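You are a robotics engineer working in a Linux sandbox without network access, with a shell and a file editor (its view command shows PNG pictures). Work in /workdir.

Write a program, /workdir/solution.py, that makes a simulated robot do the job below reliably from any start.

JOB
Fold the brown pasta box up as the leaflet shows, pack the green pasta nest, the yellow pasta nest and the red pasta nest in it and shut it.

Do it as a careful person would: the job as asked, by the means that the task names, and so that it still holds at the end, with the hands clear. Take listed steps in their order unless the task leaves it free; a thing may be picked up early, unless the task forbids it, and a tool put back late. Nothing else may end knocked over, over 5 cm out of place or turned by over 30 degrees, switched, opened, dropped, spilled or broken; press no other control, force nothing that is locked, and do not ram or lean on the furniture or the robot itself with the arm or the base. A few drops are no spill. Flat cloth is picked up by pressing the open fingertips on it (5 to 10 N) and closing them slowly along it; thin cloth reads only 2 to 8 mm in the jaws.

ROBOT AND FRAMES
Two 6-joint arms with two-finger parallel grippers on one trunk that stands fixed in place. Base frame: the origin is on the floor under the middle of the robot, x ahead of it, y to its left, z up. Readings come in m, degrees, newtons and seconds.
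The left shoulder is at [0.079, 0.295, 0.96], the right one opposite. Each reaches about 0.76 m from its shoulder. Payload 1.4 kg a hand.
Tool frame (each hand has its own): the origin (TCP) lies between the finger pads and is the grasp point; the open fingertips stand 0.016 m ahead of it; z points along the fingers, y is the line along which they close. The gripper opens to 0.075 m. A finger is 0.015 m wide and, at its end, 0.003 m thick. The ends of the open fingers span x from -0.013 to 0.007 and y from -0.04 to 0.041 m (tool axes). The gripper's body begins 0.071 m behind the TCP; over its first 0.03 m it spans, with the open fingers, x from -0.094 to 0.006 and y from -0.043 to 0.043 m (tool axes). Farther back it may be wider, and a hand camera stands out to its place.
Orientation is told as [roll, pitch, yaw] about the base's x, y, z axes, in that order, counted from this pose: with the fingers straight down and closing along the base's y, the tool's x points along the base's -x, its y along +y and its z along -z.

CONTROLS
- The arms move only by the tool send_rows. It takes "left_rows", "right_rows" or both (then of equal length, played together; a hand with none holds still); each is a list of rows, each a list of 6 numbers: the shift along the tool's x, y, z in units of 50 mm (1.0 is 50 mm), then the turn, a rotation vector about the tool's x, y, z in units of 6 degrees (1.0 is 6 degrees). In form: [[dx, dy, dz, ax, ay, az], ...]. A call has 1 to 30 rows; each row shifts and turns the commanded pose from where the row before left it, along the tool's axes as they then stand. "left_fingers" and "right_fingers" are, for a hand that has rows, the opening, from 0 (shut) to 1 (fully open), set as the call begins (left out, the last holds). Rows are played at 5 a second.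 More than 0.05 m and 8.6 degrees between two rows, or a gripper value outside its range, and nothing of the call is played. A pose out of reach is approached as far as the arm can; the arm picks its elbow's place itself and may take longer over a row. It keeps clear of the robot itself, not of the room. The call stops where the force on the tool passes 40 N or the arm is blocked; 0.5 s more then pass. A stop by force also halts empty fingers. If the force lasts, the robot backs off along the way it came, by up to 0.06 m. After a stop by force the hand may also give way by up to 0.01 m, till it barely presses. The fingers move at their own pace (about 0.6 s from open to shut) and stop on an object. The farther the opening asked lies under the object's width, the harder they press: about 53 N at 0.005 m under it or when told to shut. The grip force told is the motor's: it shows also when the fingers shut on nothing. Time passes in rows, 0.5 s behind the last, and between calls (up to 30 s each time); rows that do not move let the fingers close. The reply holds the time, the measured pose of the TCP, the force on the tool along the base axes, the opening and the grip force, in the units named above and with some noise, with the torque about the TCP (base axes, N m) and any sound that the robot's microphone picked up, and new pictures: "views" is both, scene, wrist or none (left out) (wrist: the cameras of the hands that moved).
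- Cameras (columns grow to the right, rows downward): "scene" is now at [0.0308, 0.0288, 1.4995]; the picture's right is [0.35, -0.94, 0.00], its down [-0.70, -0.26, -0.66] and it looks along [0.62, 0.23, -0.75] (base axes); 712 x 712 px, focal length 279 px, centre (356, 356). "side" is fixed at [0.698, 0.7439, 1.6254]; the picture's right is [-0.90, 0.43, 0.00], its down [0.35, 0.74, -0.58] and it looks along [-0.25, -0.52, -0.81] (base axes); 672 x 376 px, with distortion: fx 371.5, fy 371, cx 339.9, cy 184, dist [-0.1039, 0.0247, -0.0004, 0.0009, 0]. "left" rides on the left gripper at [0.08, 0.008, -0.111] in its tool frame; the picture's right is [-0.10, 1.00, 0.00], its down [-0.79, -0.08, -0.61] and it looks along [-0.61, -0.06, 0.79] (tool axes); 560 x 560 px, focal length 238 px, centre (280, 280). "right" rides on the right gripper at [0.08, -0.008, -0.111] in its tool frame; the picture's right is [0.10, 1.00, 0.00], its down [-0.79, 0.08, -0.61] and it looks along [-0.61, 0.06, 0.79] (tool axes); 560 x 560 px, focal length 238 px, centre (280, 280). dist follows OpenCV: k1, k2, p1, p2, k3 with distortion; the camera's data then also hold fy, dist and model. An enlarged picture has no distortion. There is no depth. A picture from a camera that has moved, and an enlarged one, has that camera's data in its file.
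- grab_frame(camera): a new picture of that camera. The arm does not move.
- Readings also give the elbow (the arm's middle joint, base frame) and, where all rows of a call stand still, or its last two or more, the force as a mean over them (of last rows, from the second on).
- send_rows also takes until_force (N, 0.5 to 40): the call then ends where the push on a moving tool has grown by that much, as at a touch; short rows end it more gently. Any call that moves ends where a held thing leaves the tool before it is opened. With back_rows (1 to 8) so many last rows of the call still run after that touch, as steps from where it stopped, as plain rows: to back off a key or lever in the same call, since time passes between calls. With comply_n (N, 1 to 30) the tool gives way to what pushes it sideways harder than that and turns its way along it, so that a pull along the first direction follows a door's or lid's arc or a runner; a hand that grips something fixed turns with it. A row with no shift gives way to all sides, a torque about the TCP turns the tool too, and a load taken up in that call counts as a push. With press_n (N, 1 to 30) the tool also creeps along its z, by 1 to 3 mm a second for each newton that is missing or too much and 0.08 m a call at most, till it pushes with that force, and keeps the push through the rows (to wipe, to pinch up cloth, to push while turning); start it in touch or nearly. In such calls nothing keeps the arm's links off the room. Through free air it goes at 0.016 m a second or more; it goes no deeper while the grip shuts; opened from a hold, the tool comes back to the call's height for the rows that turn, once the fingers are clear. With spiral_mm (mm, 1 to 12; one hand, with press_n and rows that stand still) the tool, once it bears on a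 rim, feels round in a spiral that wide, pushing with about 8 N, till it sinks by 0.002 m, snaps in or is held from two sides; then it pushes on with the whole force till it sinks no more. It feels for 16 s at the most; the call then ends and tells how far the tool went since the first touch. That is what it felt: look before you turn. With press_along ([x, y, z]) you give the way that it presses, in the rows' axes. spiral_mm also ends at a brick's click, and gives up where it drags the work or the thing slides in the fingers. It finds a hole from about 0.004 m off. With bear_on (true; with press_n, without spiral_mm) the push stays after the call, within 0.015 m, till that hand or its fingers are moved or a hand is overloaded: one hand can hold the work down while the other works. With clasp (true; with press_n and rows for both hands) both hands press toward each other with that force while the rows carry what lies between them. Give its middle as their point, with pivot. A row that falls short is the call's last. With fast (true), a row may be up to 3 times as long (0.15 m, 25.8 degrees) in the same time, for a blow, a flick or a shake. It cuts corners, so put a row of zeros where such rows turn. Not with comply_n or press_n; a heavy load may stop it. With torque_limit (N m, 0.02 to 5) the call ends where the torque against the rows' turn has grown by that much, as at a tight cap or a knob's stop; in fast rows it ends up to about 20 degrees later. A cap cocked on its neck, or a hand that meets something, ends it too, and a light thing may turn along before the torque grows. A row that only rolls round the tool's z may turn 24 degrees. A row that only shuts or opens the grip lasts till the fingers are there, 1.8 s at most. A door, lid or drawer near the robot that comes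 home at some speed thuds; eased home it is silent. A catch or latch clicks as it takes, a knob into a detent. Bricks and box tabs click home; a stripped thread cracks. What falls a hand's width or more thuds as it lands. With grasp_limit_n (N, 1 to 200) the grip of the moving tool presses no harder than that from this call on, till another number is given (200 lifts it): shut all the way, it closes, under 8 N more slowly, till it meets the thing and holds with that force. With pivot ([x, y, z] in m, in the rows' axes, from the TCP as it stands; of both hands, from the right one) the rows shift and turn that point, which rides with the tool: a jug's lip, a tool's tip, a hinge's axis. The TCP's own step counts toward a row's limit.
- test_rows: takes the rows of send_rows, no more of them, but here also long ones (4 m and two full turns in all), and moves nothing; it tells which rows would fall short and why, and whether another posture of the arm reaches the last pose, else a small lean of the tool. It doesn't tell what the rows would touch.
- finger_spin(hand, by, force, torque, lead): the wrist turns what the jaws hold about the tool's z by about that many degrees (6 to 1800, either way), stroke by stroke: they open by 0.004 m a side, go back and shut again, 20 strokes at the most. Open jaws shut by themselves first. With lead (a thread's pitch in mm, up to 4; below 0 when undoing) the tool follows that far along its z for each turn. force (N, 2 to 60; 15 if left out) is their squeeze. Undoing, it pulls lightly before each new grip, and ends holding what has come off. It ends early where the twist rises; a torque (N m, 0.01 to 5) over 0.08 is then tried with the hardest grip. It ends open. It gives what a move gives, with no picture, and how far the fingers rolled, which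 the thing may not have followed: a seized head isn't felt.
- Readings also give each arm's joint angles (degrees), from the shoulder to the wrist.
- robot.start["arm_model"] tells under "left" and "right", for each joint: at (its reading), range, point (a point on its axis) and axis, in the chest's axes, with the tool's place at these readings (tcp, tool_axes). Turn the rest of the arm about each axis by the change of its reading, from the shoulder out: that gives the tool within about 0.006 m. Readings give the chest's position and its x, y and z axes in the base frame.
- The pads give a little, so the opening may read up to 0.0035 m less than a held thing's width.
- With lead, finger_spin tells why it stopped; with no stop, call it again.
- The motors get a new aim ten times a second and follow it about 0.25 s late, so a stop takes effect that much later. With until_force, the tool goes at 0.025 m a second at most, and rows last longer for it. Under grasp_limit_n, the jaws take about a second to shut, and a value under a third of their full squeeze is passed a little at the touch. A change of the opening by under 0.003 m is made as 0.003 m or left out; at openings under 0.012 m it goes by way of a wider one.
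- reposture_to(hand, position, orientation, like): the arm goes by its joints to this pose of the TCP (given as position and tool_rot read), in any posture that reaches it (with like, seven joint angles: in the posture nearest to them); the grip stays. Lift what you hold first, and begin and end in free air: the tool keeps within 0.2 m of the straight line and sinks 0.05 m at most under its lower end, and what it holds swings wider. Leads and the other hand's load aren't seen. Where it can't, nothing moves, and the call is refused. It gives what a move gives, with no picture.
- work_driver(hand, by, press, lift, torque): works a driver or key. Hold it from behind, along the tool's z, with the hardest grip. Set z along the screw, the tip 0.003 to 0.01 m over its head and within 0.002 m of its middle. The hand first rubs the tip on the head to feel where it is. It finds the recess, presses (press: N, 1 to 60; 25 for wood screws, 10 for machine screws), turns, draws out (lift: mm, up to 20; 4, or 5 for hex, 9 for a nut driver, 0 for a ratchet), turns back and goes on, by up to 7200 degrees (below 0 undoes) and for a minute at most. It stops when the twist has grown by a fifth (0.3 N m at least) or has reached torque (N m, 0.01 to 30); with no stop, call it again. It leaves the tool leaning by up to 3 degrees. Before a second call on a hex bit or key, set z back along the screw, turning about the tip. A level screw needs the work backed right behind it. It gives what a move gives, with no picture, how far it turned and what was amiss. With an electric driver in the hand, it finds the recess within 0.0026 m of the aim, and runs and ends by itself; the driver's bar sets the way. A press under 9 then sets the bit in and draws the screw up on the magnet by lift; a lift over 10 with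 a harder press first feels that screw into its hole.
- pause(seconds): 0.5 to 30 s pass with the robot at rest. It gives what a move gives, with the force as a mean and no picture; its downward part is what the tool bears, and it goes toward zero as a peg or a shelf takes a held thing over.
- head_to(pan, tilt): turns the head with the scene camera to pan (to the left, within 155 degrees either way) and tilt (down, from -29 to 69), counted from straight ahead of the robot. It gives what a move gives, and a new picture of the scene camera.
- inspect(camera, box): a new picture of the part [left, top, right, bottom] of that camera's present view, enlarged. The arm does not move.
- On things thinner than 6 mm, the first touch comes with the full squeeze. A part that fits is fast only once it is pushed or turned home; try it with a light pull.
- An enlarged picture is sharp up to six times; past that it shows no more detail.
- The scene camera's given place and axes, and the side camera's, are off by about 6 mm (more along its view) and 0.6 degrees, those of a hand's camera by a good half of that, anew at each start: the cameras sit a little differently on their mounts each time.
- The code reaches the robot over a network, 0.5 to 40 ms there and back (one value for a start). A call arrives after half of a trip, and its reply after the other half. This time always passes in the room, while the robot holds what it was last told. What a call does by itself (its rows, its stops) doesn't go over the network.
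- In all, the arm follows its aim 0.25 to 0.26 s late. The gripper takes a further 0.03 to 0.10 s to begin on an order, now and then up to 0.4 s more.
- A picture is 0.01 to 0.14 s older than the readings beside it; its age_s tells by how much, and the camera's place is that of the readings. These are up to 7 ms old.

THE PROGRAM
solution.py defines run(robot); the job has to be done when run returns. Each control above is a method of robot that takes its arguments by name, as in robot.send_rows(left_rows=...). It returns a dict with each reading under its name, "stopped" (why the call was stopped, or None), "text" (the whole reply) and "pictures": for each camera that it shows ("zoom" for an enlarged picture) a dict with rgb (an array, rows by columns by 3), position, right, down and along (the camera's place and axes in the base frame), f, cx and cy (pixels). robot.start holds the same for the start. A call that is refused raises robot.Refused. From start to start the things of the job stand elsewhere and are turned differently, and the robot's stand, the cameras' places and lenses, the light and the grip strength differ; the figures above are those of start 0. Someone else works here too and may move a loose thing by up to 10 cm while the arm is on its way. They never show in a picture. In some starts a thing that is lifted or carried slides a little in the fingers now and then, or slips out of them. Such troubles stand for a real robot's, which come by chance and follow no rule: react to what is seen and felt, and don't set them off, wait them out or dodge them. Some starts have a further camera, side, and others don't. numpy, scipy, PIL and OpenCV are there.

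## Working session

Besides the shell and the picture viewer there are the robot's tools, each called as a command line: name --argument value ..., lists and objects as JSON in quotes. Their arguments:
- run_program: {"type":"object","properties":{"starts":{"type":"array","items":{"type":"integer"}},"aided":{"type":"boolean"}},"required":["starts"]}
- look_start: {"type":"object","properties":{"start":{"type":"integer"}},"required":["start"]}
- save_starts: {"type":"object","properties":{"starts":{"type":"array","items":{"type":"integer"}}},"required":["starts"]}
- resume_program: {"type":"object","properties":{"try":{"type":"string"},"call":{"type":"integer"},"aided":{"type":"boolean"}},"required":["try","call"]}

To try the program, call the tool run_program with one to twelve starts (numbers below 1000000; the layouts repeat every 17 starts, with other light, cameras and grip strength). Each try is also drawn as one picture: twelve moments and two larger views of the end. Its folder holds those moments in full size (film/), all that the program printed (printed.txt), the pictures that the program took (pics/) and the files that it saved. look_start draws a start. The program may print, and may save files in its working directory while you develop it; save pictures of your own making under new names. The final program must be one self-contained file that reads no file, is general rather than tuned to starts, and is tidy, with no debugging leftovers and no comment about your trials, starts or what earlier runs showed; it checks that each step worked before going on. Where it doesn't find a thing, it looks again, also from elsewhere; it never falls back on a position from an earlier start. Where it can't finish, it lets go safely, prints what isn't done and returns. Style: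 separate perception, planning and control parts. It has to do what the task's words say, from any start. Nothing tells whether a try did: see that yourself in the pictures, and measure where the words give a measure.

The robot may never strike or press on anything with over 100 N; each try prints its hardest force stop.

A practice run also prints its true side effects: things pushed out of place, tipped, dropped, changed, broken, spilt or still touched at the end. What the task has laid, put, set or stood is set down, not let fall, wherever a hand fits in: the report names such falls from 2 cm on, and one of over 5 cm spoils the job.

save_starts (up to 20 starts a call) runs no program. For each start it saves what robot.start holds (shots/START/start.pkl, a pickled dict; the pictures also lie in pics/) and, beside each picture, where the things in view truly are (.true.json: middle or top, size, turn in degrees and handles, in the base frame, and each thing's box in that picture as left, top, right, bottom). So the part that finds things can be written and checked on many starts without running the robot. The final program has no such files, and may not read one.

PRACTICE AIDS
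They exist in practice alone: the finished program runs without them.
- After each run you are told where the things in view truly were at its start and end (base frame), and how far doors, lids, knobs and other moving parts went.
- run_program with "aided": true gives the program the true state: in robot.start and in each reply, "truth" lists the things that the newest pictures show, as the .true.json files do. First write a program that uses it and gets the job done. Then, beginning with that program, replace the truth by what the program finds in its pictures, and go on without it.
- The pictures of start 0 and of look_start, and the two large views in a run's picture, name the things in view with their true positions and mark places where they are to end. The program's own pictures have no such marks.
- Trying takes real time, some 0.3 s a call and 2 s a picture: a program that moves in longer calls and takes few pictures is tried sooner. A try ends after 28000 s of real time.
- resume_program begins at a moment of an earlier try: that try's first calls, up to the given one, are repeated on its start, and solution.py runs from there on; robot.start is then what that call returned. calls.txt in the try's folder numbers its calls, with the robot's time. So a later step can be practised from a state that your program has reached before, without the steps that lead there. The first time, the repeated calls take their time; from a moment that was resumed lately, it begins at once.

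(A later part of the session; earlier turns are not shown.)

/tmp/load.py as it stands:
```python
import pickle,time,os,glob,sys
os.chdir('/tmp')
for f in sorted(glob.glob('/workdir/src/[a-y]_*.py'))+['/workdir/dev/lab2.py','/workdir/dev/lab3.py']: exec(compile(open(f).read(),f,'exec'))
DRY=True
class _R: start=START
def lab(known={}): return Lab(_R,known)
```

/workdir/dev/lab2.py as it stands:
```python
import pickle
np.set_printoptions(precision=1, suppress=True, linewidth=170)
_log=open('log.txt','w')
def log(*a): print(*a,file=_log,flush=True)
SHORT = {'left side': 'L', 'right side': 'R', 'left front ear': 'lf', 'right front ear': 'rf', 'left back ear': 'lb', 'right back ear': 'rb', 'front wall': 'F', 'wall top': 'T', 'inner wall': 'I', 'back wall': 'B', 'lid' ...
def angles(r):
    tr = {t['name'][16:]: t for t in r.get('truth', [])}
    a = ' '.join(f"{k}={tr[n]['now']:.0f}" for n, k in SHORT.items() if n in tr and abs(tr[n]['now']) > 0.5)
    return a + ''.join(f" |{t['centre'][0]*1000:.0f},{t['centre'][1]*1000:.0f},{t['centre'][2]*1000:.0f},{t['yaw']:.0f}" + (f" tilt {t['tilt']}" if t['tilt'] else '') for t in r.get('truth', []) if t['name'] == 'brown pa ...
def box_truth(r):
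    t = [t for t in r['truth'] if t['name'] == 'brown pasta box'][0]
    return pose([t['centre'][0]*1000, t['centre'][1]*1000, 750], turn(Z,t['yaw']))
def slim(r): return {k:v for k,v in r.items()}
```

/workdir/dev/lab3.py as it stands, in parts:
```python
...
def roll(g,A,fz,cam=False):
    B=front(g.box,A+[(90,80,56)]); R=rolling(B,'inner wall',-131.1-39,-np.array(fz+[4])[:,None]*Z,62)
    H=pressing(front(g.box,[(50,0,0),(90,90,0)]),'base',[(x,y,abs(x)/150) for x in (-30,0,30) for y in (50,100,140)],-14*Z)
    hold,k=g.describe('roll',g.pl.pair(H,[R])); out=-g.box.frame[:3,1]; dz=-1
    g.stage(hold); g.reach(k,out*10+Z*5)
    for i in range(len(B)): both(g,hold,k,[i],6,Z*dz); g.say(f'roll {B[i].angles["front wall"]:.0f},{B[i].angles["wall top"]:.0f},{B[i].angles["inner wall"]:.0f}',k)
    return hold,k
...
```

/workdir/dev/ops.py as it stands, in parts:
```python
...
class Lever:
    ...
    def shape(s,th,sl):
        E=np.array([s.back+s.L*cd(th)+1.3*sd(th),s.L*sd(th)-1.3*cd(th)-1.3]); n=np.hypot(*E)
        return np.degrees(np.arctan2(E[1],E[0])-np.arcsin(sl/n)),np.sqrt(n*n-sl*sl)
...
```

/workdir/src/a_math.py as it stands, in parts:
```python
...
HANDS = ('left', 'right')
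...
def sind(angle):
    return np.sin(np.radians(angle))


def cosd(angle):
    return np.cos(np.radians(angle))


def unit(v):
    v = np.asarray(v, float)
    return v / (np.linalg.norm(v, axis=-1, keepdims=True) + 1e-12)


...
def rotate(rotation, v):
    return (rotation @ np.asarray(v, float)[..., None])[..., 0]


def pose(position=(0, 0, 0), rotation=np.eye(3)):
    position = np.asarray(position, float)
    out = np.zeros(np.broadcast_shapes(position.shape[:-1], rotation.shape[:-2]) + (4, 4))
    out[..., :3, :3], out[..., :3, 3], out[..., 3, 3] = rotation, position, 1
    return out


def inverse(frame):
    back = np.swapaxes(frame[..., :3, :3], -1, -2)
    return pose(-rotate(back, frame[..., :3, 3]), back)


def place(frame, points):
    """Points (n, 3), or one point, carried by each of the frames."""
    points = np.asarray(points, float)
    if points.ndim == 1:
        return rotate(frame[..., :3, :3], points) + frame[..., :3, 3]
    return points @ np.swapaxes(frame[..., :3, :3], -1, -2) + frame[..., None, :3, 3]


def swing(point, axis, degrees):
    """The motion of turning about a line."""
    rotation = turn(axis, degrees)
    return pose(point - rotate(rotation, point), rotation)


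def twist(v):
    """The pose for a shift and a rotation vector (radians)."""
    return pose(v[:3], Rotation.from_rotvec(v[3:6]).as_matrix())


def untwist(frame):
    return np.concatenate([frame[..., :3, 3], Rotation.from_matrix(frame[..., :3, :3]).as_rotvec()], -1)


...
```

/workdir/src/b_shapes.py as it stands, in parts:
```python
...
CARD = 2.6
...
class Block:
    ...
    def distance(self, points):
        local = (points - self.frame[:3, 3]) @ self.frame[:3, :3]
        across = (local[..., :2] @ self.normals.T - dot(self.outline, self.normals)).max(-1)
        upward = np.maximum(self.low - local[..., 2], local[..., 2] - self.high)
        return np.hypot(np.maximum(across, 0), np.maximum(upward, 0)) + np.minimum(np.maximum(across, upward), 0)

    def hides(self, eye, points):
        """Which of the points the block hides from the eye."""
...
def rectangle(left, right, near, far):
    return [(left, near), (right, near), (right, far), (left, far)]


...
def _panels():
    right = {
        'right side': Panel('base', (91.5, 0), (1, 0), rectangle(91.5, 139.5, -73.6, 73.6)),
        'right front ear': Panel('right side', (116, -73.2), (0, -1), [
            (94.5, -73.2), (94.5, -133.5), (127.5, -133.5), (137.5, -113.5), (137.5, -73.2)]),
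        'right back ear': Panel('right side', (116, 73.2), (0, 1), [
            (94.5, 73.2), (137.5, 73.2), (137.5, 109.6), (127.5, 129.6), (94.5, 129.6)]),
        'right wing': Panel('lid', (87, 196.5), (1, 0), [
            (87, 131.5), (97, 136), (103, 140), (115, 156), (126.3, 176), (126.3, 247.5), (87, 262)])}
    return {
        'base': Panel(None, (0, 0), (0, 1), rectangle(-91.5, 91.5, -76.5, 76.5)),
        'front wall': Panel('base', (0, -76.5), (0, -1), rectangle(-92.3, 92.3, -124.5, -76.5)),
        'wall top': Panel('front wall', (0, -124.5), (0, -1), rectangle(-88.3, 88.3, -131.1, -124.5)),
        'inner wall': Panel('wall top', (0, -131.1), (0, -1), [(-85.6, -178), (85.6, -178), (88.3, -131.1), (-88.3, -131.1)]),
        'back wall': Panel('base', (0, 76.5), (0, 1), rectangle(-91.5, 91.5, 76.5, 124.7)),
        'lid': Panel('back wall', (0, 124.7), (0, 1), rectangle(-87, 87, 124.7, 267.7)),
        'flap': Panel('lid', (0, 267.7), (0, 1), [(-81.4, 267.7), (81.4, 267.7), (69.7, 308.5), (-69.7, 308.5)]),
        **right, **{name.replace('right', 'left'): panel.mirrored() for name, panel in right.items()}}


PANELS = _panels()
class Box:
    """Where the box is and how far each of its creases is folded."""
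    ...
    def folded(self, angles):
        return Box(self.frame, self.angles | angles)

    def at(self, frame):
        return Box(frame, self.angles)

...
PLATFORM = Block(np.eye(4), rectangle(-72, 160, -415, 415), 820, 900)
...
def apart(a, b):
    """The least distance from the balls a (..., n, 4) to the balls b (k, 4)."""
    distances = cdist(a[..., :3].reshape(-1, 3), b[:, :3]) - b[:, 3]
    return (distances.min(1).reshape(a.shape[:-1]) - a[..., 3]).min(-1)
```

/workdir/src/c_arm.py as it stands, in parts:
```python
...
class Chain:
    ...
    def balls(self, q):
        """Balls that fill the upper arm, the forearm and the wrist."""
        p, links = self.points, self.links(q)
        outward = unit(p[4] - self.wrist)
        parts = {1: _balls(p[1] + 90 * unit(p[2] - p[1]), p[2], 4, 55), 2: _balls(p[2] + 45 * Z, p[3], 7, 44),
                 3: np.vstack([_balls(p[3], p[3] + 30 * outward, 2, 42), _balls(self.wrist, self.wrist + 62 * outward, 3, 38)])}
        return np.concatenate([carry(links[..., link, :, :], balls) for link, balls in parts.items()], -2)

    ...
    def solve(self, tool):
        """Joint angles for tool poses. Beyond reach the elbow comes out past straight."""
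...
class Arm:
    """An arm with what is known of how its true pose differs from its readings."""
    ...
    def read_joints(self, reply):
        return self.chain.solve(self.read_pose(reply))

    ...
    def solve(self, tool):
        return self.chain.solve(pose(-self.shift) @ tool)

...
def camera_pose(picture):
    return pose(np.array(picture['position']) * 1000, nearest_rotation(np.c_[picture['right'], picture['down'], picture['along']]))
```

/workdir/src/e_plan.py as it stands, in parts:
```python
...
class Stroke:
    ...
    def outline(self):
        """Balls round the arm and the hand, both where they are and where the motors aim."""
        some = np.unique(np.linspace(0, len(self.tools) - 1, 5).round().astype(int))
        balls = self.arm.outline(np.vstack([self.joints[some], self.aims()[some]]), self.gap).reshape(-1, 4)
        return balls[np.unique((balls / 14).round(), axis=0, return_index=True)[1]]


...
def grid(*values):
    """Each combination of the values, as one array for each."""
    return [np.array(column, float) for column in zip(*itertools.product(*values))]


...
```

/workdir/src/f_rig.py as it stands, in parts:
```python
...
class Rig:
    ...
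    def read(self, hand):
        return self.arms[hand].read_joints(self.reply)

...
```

View /tmp/g.png

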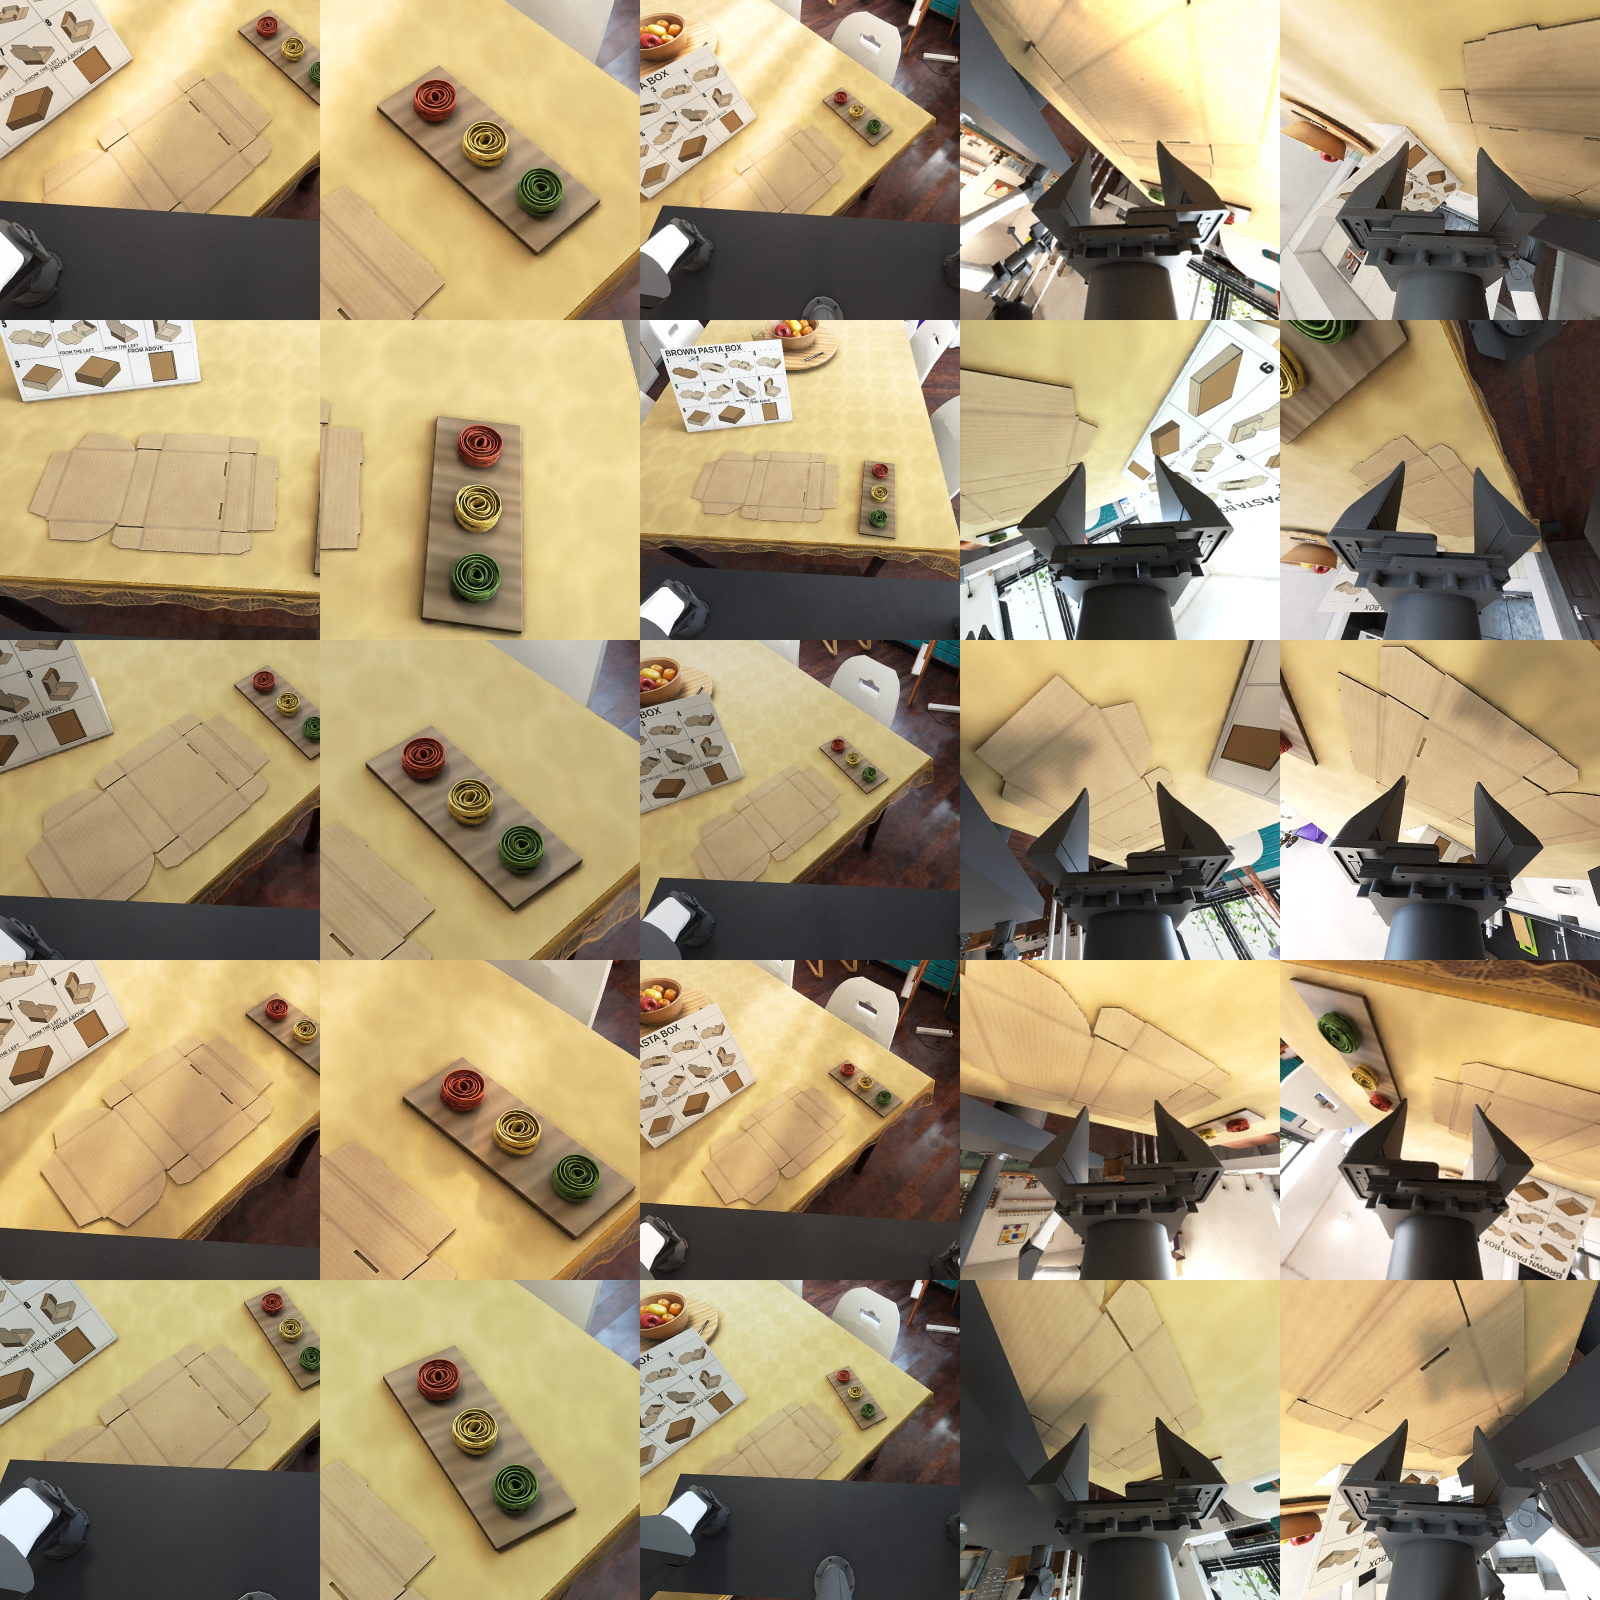

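```bash
cd /workdir && cat > src/d_vision.py <<'E'


# ======================================================================================
# Perception: edges in a picture
# ======================================================================================

WAYS = 12


def edge_maps(rgb):
    """For each of some directions, how clearly an edge runs that way at each pixel (0 to 1)."""
    logs = np.log(rgb.astype('f4') + 12)
    channels = np.dstack([logs @ np.array(mix, 'f4') for mix in ((0.4, 0.5, 0.1), (-0.7, 1.7, -1.0))])
    v, u = np.mgrid[-8:9, -8:9]
    slopes = []
    for angle in np.arange(WAYS) * 180 / WAYS:
        along, across = u * cosd(angle) + v * sind(angle), v * cosd(angle) - u * sind(angle)
        slopes.append(cv2.filter2D(channels, -1, across * np.exp(-along ** 2 / 24 - across ** 2 / 2.4), borderType=cv2.BORDER_REPLICATE))
    slopes = np.square(slopes)
    grain = np.median(slopes[:, ::8, ::8][:, logs[::8, ::8, 0] > 4.6], (0, 1)) + 1e-4
    energy = slopes @ (1 / grain).astype('f4')
    return energy / (cv2.dilate(energy.max(0), np.ones((5, 5))) + 40)


class View:
    """A picture, the pose of its camera and what of it the robot hides."""

    def __init__(self, picture, frame, balls):
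        self.rgb, self.frame = picture['rgb'], frame
        self.f, self.centre = picture['f'], np.array([picture['cx'], picture['cy']]) - 0.5
        self.edges = edge_maps(self.rgb)
        self.open = np.zeros(self.rgb.shape[:2], 'u1')
        self.open[4:-4, 4:-4] = 1
        depths = (balls[:, :3] - frame[:3, 3]) @ frame[:3, 2]
        for ball, depth in zip(balls[depths > 2 * balls[:, 3]], depths[depths > 2 * balls[:, 3]]):
            radius = self.f * ball[3] * np.linalg.norm(ball[:3] - frame[:3, 3]) / depth ** 2
            cv2.circle(self.open, self.project(ball[:3]).round().astype(int).tolist(), int(radius) + 5, 0, -1)
        self._spread = {}

    def project(self, points):
        local = (points - self.frame[:3, 3]) @ self.frame[:3, :3]
        return self.f * local[..., :2] / np.maximum(local[..., 2:], 1) + self.centre

    def rates(self, points):
        """How the points' pixels move as the points move: (n, 2, 3)."""
        local = (points - self.frame[:3, 3]) @ self.frame[:3, :3]
        depth = np.maximum(local[:, 2], 1)[:, None, None]
        return self.f / depth * (self.frame[:3, :2].T - local[:, :2, None] / depth * self.frame[:3, 2])

    def cells(self, pixels):
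        """Row and column of each pixel, those outside the picture at its border."""
        return tuple(np.clip(pixels[..., i] + 0.5, 0, self.open.shape[1 - i] - 1).astype(int) for i in (1, 0))

    def shows(self, points):
        return (self.open[self.cells(self.project(points))] > 0) & ~PLATFORM.hides(self.frame[:3, 3], points)

    def evidence(self, slack):
        """For each direction and pixel, what speaks for (above 0) or against an edge within slack pixels."""
        if slack not in self._spread:
            disc = cv2.getStructuringElement(cv2.MORPH_ELLIPSE, (2 * slack + 1,) * 2)
            spread = np.array([cv2.GaussianBlur(cv2.dilate(edges, disc), (0, 0), 0.3 + slack / 2) for edges in self.edges])
            self._spread[slack] = (spread - 0.7 * spread.mean(0) - 0.15) * self.open
        return self._spread[slack]

    def support(self, starts, ends, slack):
        """The evidence for short pieces of edge, by their length in pixels."""
        starts, ends = self.project(starts), self.project(ends)
        runs = ends - starts
        lengths = np.minimum(np.hypot(runs[..., 0], runs[..., 1]), 12)
        return self.evidence(slack)[(way_of(runs), *self.cells((starts + ends) / 2))] * lengths


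def way_of(runs):
    return np.round(np.arctan2(runs[..., 1], runs[..., 0]) * (WAYS / np.pi)).astype(int) % WAYS


# ======================================================================================
# Perception: the box
# ======================================================================================

NAMES = list(PANELS)


def family(name):
    """A panel and all that hangs on it."""
    return [name] + [member for child, panel in PANELS.items() if panel.parent == name for member in family(child)]


class Outline:
    """Short pieces of the blank's cut edges and creases."""

    STEP = 6.0

    def __init__(self):
        flat, rows = Box(np.eye(4)).blocks(), []
        slots = [rectangle(x, x + 34, -72.5, -68)[::-1] for x in (-67, 33)]
        for index, (name, panel) in enumerate(PANELS.items()):
            children = [flat[child] for child in PANELS if PANELS[child].parent == name]
            for ring in [panel.outline] + slots * (name == 'base'):
                for a, b in zip(np.array(ring), np.roll(ring, -1, 0)):
                    count = max(1, round(np.linalg.norm(b - a) / self.STEP))
                    run = np.r_[b - a, 0] / count
                    for middle in np.r_[a, CARD / 2] + run * (np.arange(count)[:, None] + 0.5):
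                        crease = panel.parent is not None and flat[panel.parent].distance(middle) < 0.1
                        if name == 'inner wall' and middle[1] < -177 and 33 < abs(middle[0]) < 67:
                            middle[1] -= 3
                        if all(child.distance(middle) > 0.1 for child in children):
                            for face in (-1,) if crease else (1,) if ring is not panel.outline else (-1, 1):
                                rows.append([index, crease, *middle + face * (CARD / 2 + 0.1) * Z + 0.1 * unit(np.cross(run, Z)), *run])
        rows = np.array(rows)
        self.panels, self.creases, self.middles, self.runs = rows[:, 0].astype(int), rows[:, 1] > 0, rows[:, 2:5], rows[:, 5:]
        self.carried = np.array([[member in family(name) for name in NAMES] for member in NAMES])

    def seen(self, view, box):
        """The pieces that are in sight: their panels, their middles and half their runs."""
        blocks = list(box.blocks().values())
        frames = np.array([block.frame for block in blocks])[self.panels]
        middles = rotate(frames[:, :3, :3], self.middles) + frames[:, :3, 3]
        sharp = np.array([box.angles[name] > 20 for name in NAMES])[self.panels]
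        keep = np.flatnonzero((sharp | ~self.creases) & view.shows(middles))
        for block in blocks:
            keep = keep[~block.hides(view.frame[:3, 3], middles[keep])]
        return self.panels[keep], middles[keep], rotate(frames[keep, :3, :3], self.runs[keep]) / 2


OUTLINE = Outline()


def likeness(view, box, slack=1):
    """How well the picture bears the box out."""
    _, middles, halves = OUTLINE.seen(view, box)
    return view.support(middles - halves, middles + halves, slack).sum()


def agreement(view, box, names=NAMES):
    """The mean evidence along the edges of the named panels, and how many pixels of them are in sight."""
    panels, middles, halves = OUTLINE.seen(view, box)
    mine = np.isin(panels, [NAMES.index(name) for name in names])
    starts, ends = (middles - halves)[mine], (middles + halves)[mine]
    length = np.minimum(np.linalg.norm(view.project(ends) - view.project(starts), axis=1), 12).sum()
    return view.support(starts, ends, 1).sum() / (length + 20), length


def search_place(view, box, shift, swivel, step, count=3):
    """The likeliest places for the box within a shift and a swivel, tried step mm apart."""
    _, middles, halves = OUTLINE.seen(view, box)
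    some = np.random.default_rng(0).permutation(len(middles))[:260]
    centre = middles.mean(0) * [1, 1, 0] if len(middles) else box.frame[:3, 3]
    slack = int(np.clip(0.7 * step * view.f / np.linalg.norm(centre + box.frame[2, 3] * Z - view.frame[:3, 3]), 1, 12))
    ahead, aside = grid(*[np.arange(-(shift // step), shift // step + 1) * step] * 2)
    shifts = np.c_[ahead, aside, 0 * ahead][np.hypot(ahead, aside) <= shift]
    found = []
    for angle in np.linspace(-swivel, swivel, 2 * int(np.ceil(3 * swivel / step)) + 1):
        turned = swing(centre, Z, angle)
        points, half = (place(turned, middles[some]) + shifts[:, None]).astype('f4'), halves[some] @ turned[:3, :3].T
        scores = view.support(points - half, points + half, slack).sum(1)
        found.append((scores.max(), angle, pose(shifts[scores.argmax()]) @ turned @ box.frame))
    chosen = []
    for _, angle, frame in sorted(found, key=lambda entry: -entry[0]):
        if all(abs(angle - taken) > step for taken, _ in chosen):
            chosen.append((angle, frame))
    return [box.at(frame) for _, frame in chosen[:count]]


def refine(view, box, loose, widths=(4, 2.5, 1.5, 1.2), bends=None):
    """Draws the box's edges onto those of the picture.

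    The box may move by about loose (mm and degrees, along and about its axes) and its creases by about bends.
    Gives the box and how sure its pose is, as an information matrix.
    """
    bends = bends or {}
    columns = [NAMES.index(name) for name in bends]
    spread = np.r_[loose[:3], np.radians([*loose[3:], *bends.values()])]
    moved, normal = np.zeros(len(spread)), np.zeros((len(spread),) * 2)
    stacked = view.edges.reshape(-1, view.edges.shape[2])
    for width in widths:
        panels, middles, halves = OUTLINE.seen(view, box)
        if len(middles) < 10:
            break
        rates = view.rates(middles)
        runs = 2 * rotate(rates, halves)
        across = unit(runs[:, ::-1] * [1, -1])
        offsets = np.arange(-3 * width - 2, 3 * width + 2.1, 0.5)
        probes = (view.project(middles)[:, None] + offsets[:, None] * across[:, None]).astype('f4')
        rows = np.clip(probes[..., 1], 0, len(view.rgb) - 1) + (way_of(runs) * len(view.rgb))[:, None].astype('f4')
        profiles = cv2.remap(stacked, probes[..., 0], rows, cv2.INTER_LINEAR) ** 2 * view.open[view.cells(probes)]
        pulls = (across[:, None] @ rates)[:, 0]
        slopes = [pulls @ box.frame[:3, :3], np.cross(middles - box.frame[:3, 3], pulls) @ box.frame[:3, :3]]
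        for column in columns:
            frame, panel = box.panel(NAMES[column]), PANELS[NAMES[column]]
            levers = np.cross(middles - place(frame, panel.crease), pulls) @ rotate(frame[:3, :3], panel.axis)
            slopes.append((levers * OUTLINE.carried[panels, column])[:, None])
        slopes, step = np.hstack(slopes), np.zeros(len(spread))
        for _ in range(6):
            weights = profiles * np.exp(-0.5 * ((offsets - (slopes @ step)[:, None]) / width) ** 2)
            mass = weights.sum(1) + 1e-9
            trust = mass / (mass + 0.25) * np.minimum(np.linalg.norm(runs, axis=1) / 12, 1) / width ** 2
            normal = (slopes.T * trust) @ slopes
            step = np.linalg.solve(normal + np.diag(spread ** -2), (slopes.T * trust) @ (weights @ offsets / mass) - moved / spread ** 2)
        moved += step
        angles = {name: box.angles[name] + change for name, change in zip(bends, np.degrees(step[6:]))}
        box = box.at(box.frame @ twist(step[:6])).folded(angles)
    return box, normal[:6, :6]
E
cat > /tmp/vl.py <<'E'
exec(open('/tmp/load.py').read())
def draw(view,box,size=None):
    im=view.rgb.copy(); im[view.open==0]//=2; _,m,h=OUTLINE.seen(view,box); s=view.support(m-h,m+h,1)
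    for p,c in zip(view.project(m),s): cv2.circle(im,p.round().astype(int).tolist(),1,(0,0,255) if c>0 else (255,0,0),-1)
    return im if size is None else cv2.resize(im,(size,size),interpolation=cv2.INTER_AREA)
def sheet(ims,cols,path='/tmp/g.png'):
    ims=ims+[ims[0]*0]*(-len(ims)%cols); cv2.imwrite(path,np.vstack([np.hstack(ims[i:i+cols]) for i in range(0,len(ims),cols)])[...,::-1])
def data(n,run='053'):
    D=pickle.load(open(f'/workdir/runs/{run}_start{n}/data.pkl','rb')); D['arms']={h:Arm(D['start'],h) for h in HANDS}; D['box']=Box(box_truth(D['start'])); return D
def headview(D,r):
    pic=list(r['pictures'].values())[0]; return View(pic,camera_pose(pic),np.vstack([a.outline(a.read_joints(r),75) for a in D['arms'].values()]))
E
cat > /tmp/t.py <<'E'
exec(open('/tmp/vl.py').read())
print(len(OUTLINE.panels)); ims=[]
for n in (2,3,0,10,14):
    D=data(n); t=time.time(); v=headview(D,D['head'][1]); t1=time.time()
    c=search_place(v,Box(pose((420,100,750))),280,180,12); t2=time.time()
    fits=[refine(v,b,(20,20,6,0.6,0.6,5),(8,6,4,2.5,1.5,1.2))[0] for b in c]; t3=time.time()
    b=max(fits,key=lambda b:likeness(v,b)); e=untwist(inverse(D['box'].frame)@b.frame)
    print(n,[round(likeness(v,b)) for b in fits],np.round(agreement(v,b),2),e[:3],np.degrees(e[3:]),np.round([t1-t,t2-t1,t3-t2],1)); ims.append(draw(v,b,530))
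ims.append(np.dstack([cv2.resize((v.edges.max(0)*255).astype('u1'),(530,530))]*3)); sheet(ims,3)
E
python3 /tmp/t.py
```

```text
1001Traceback (most recent call last):
  File "/tmp/t.py", line 4, in <module>
    D=data(n); t=time.time(); v=headview(D,D['head'][1]); t1=time.time()
                                ~~~~~~~~^^^^^^^^^^^^^^^^
  File "<string>", line 11, in headview
  File "/workdir/src/c_arm.py", line 104, in read_joints
    return self.chain.solve(self.read_pose(reply))
                            ~~~~~~~~~~~~~~^^^^^^^
  File "/workdir/src/c_arm.py", line 100, in read_pose
    rotation = Rotation.from_euler('xyz', reply[self.hand + '_tool_rot'], degrees=True).as_matrix()
                                          ~~~~~^^^^^^^^^^^^^^^^^^^^^^^^^
KeyError: 'left_tool_rot'
```

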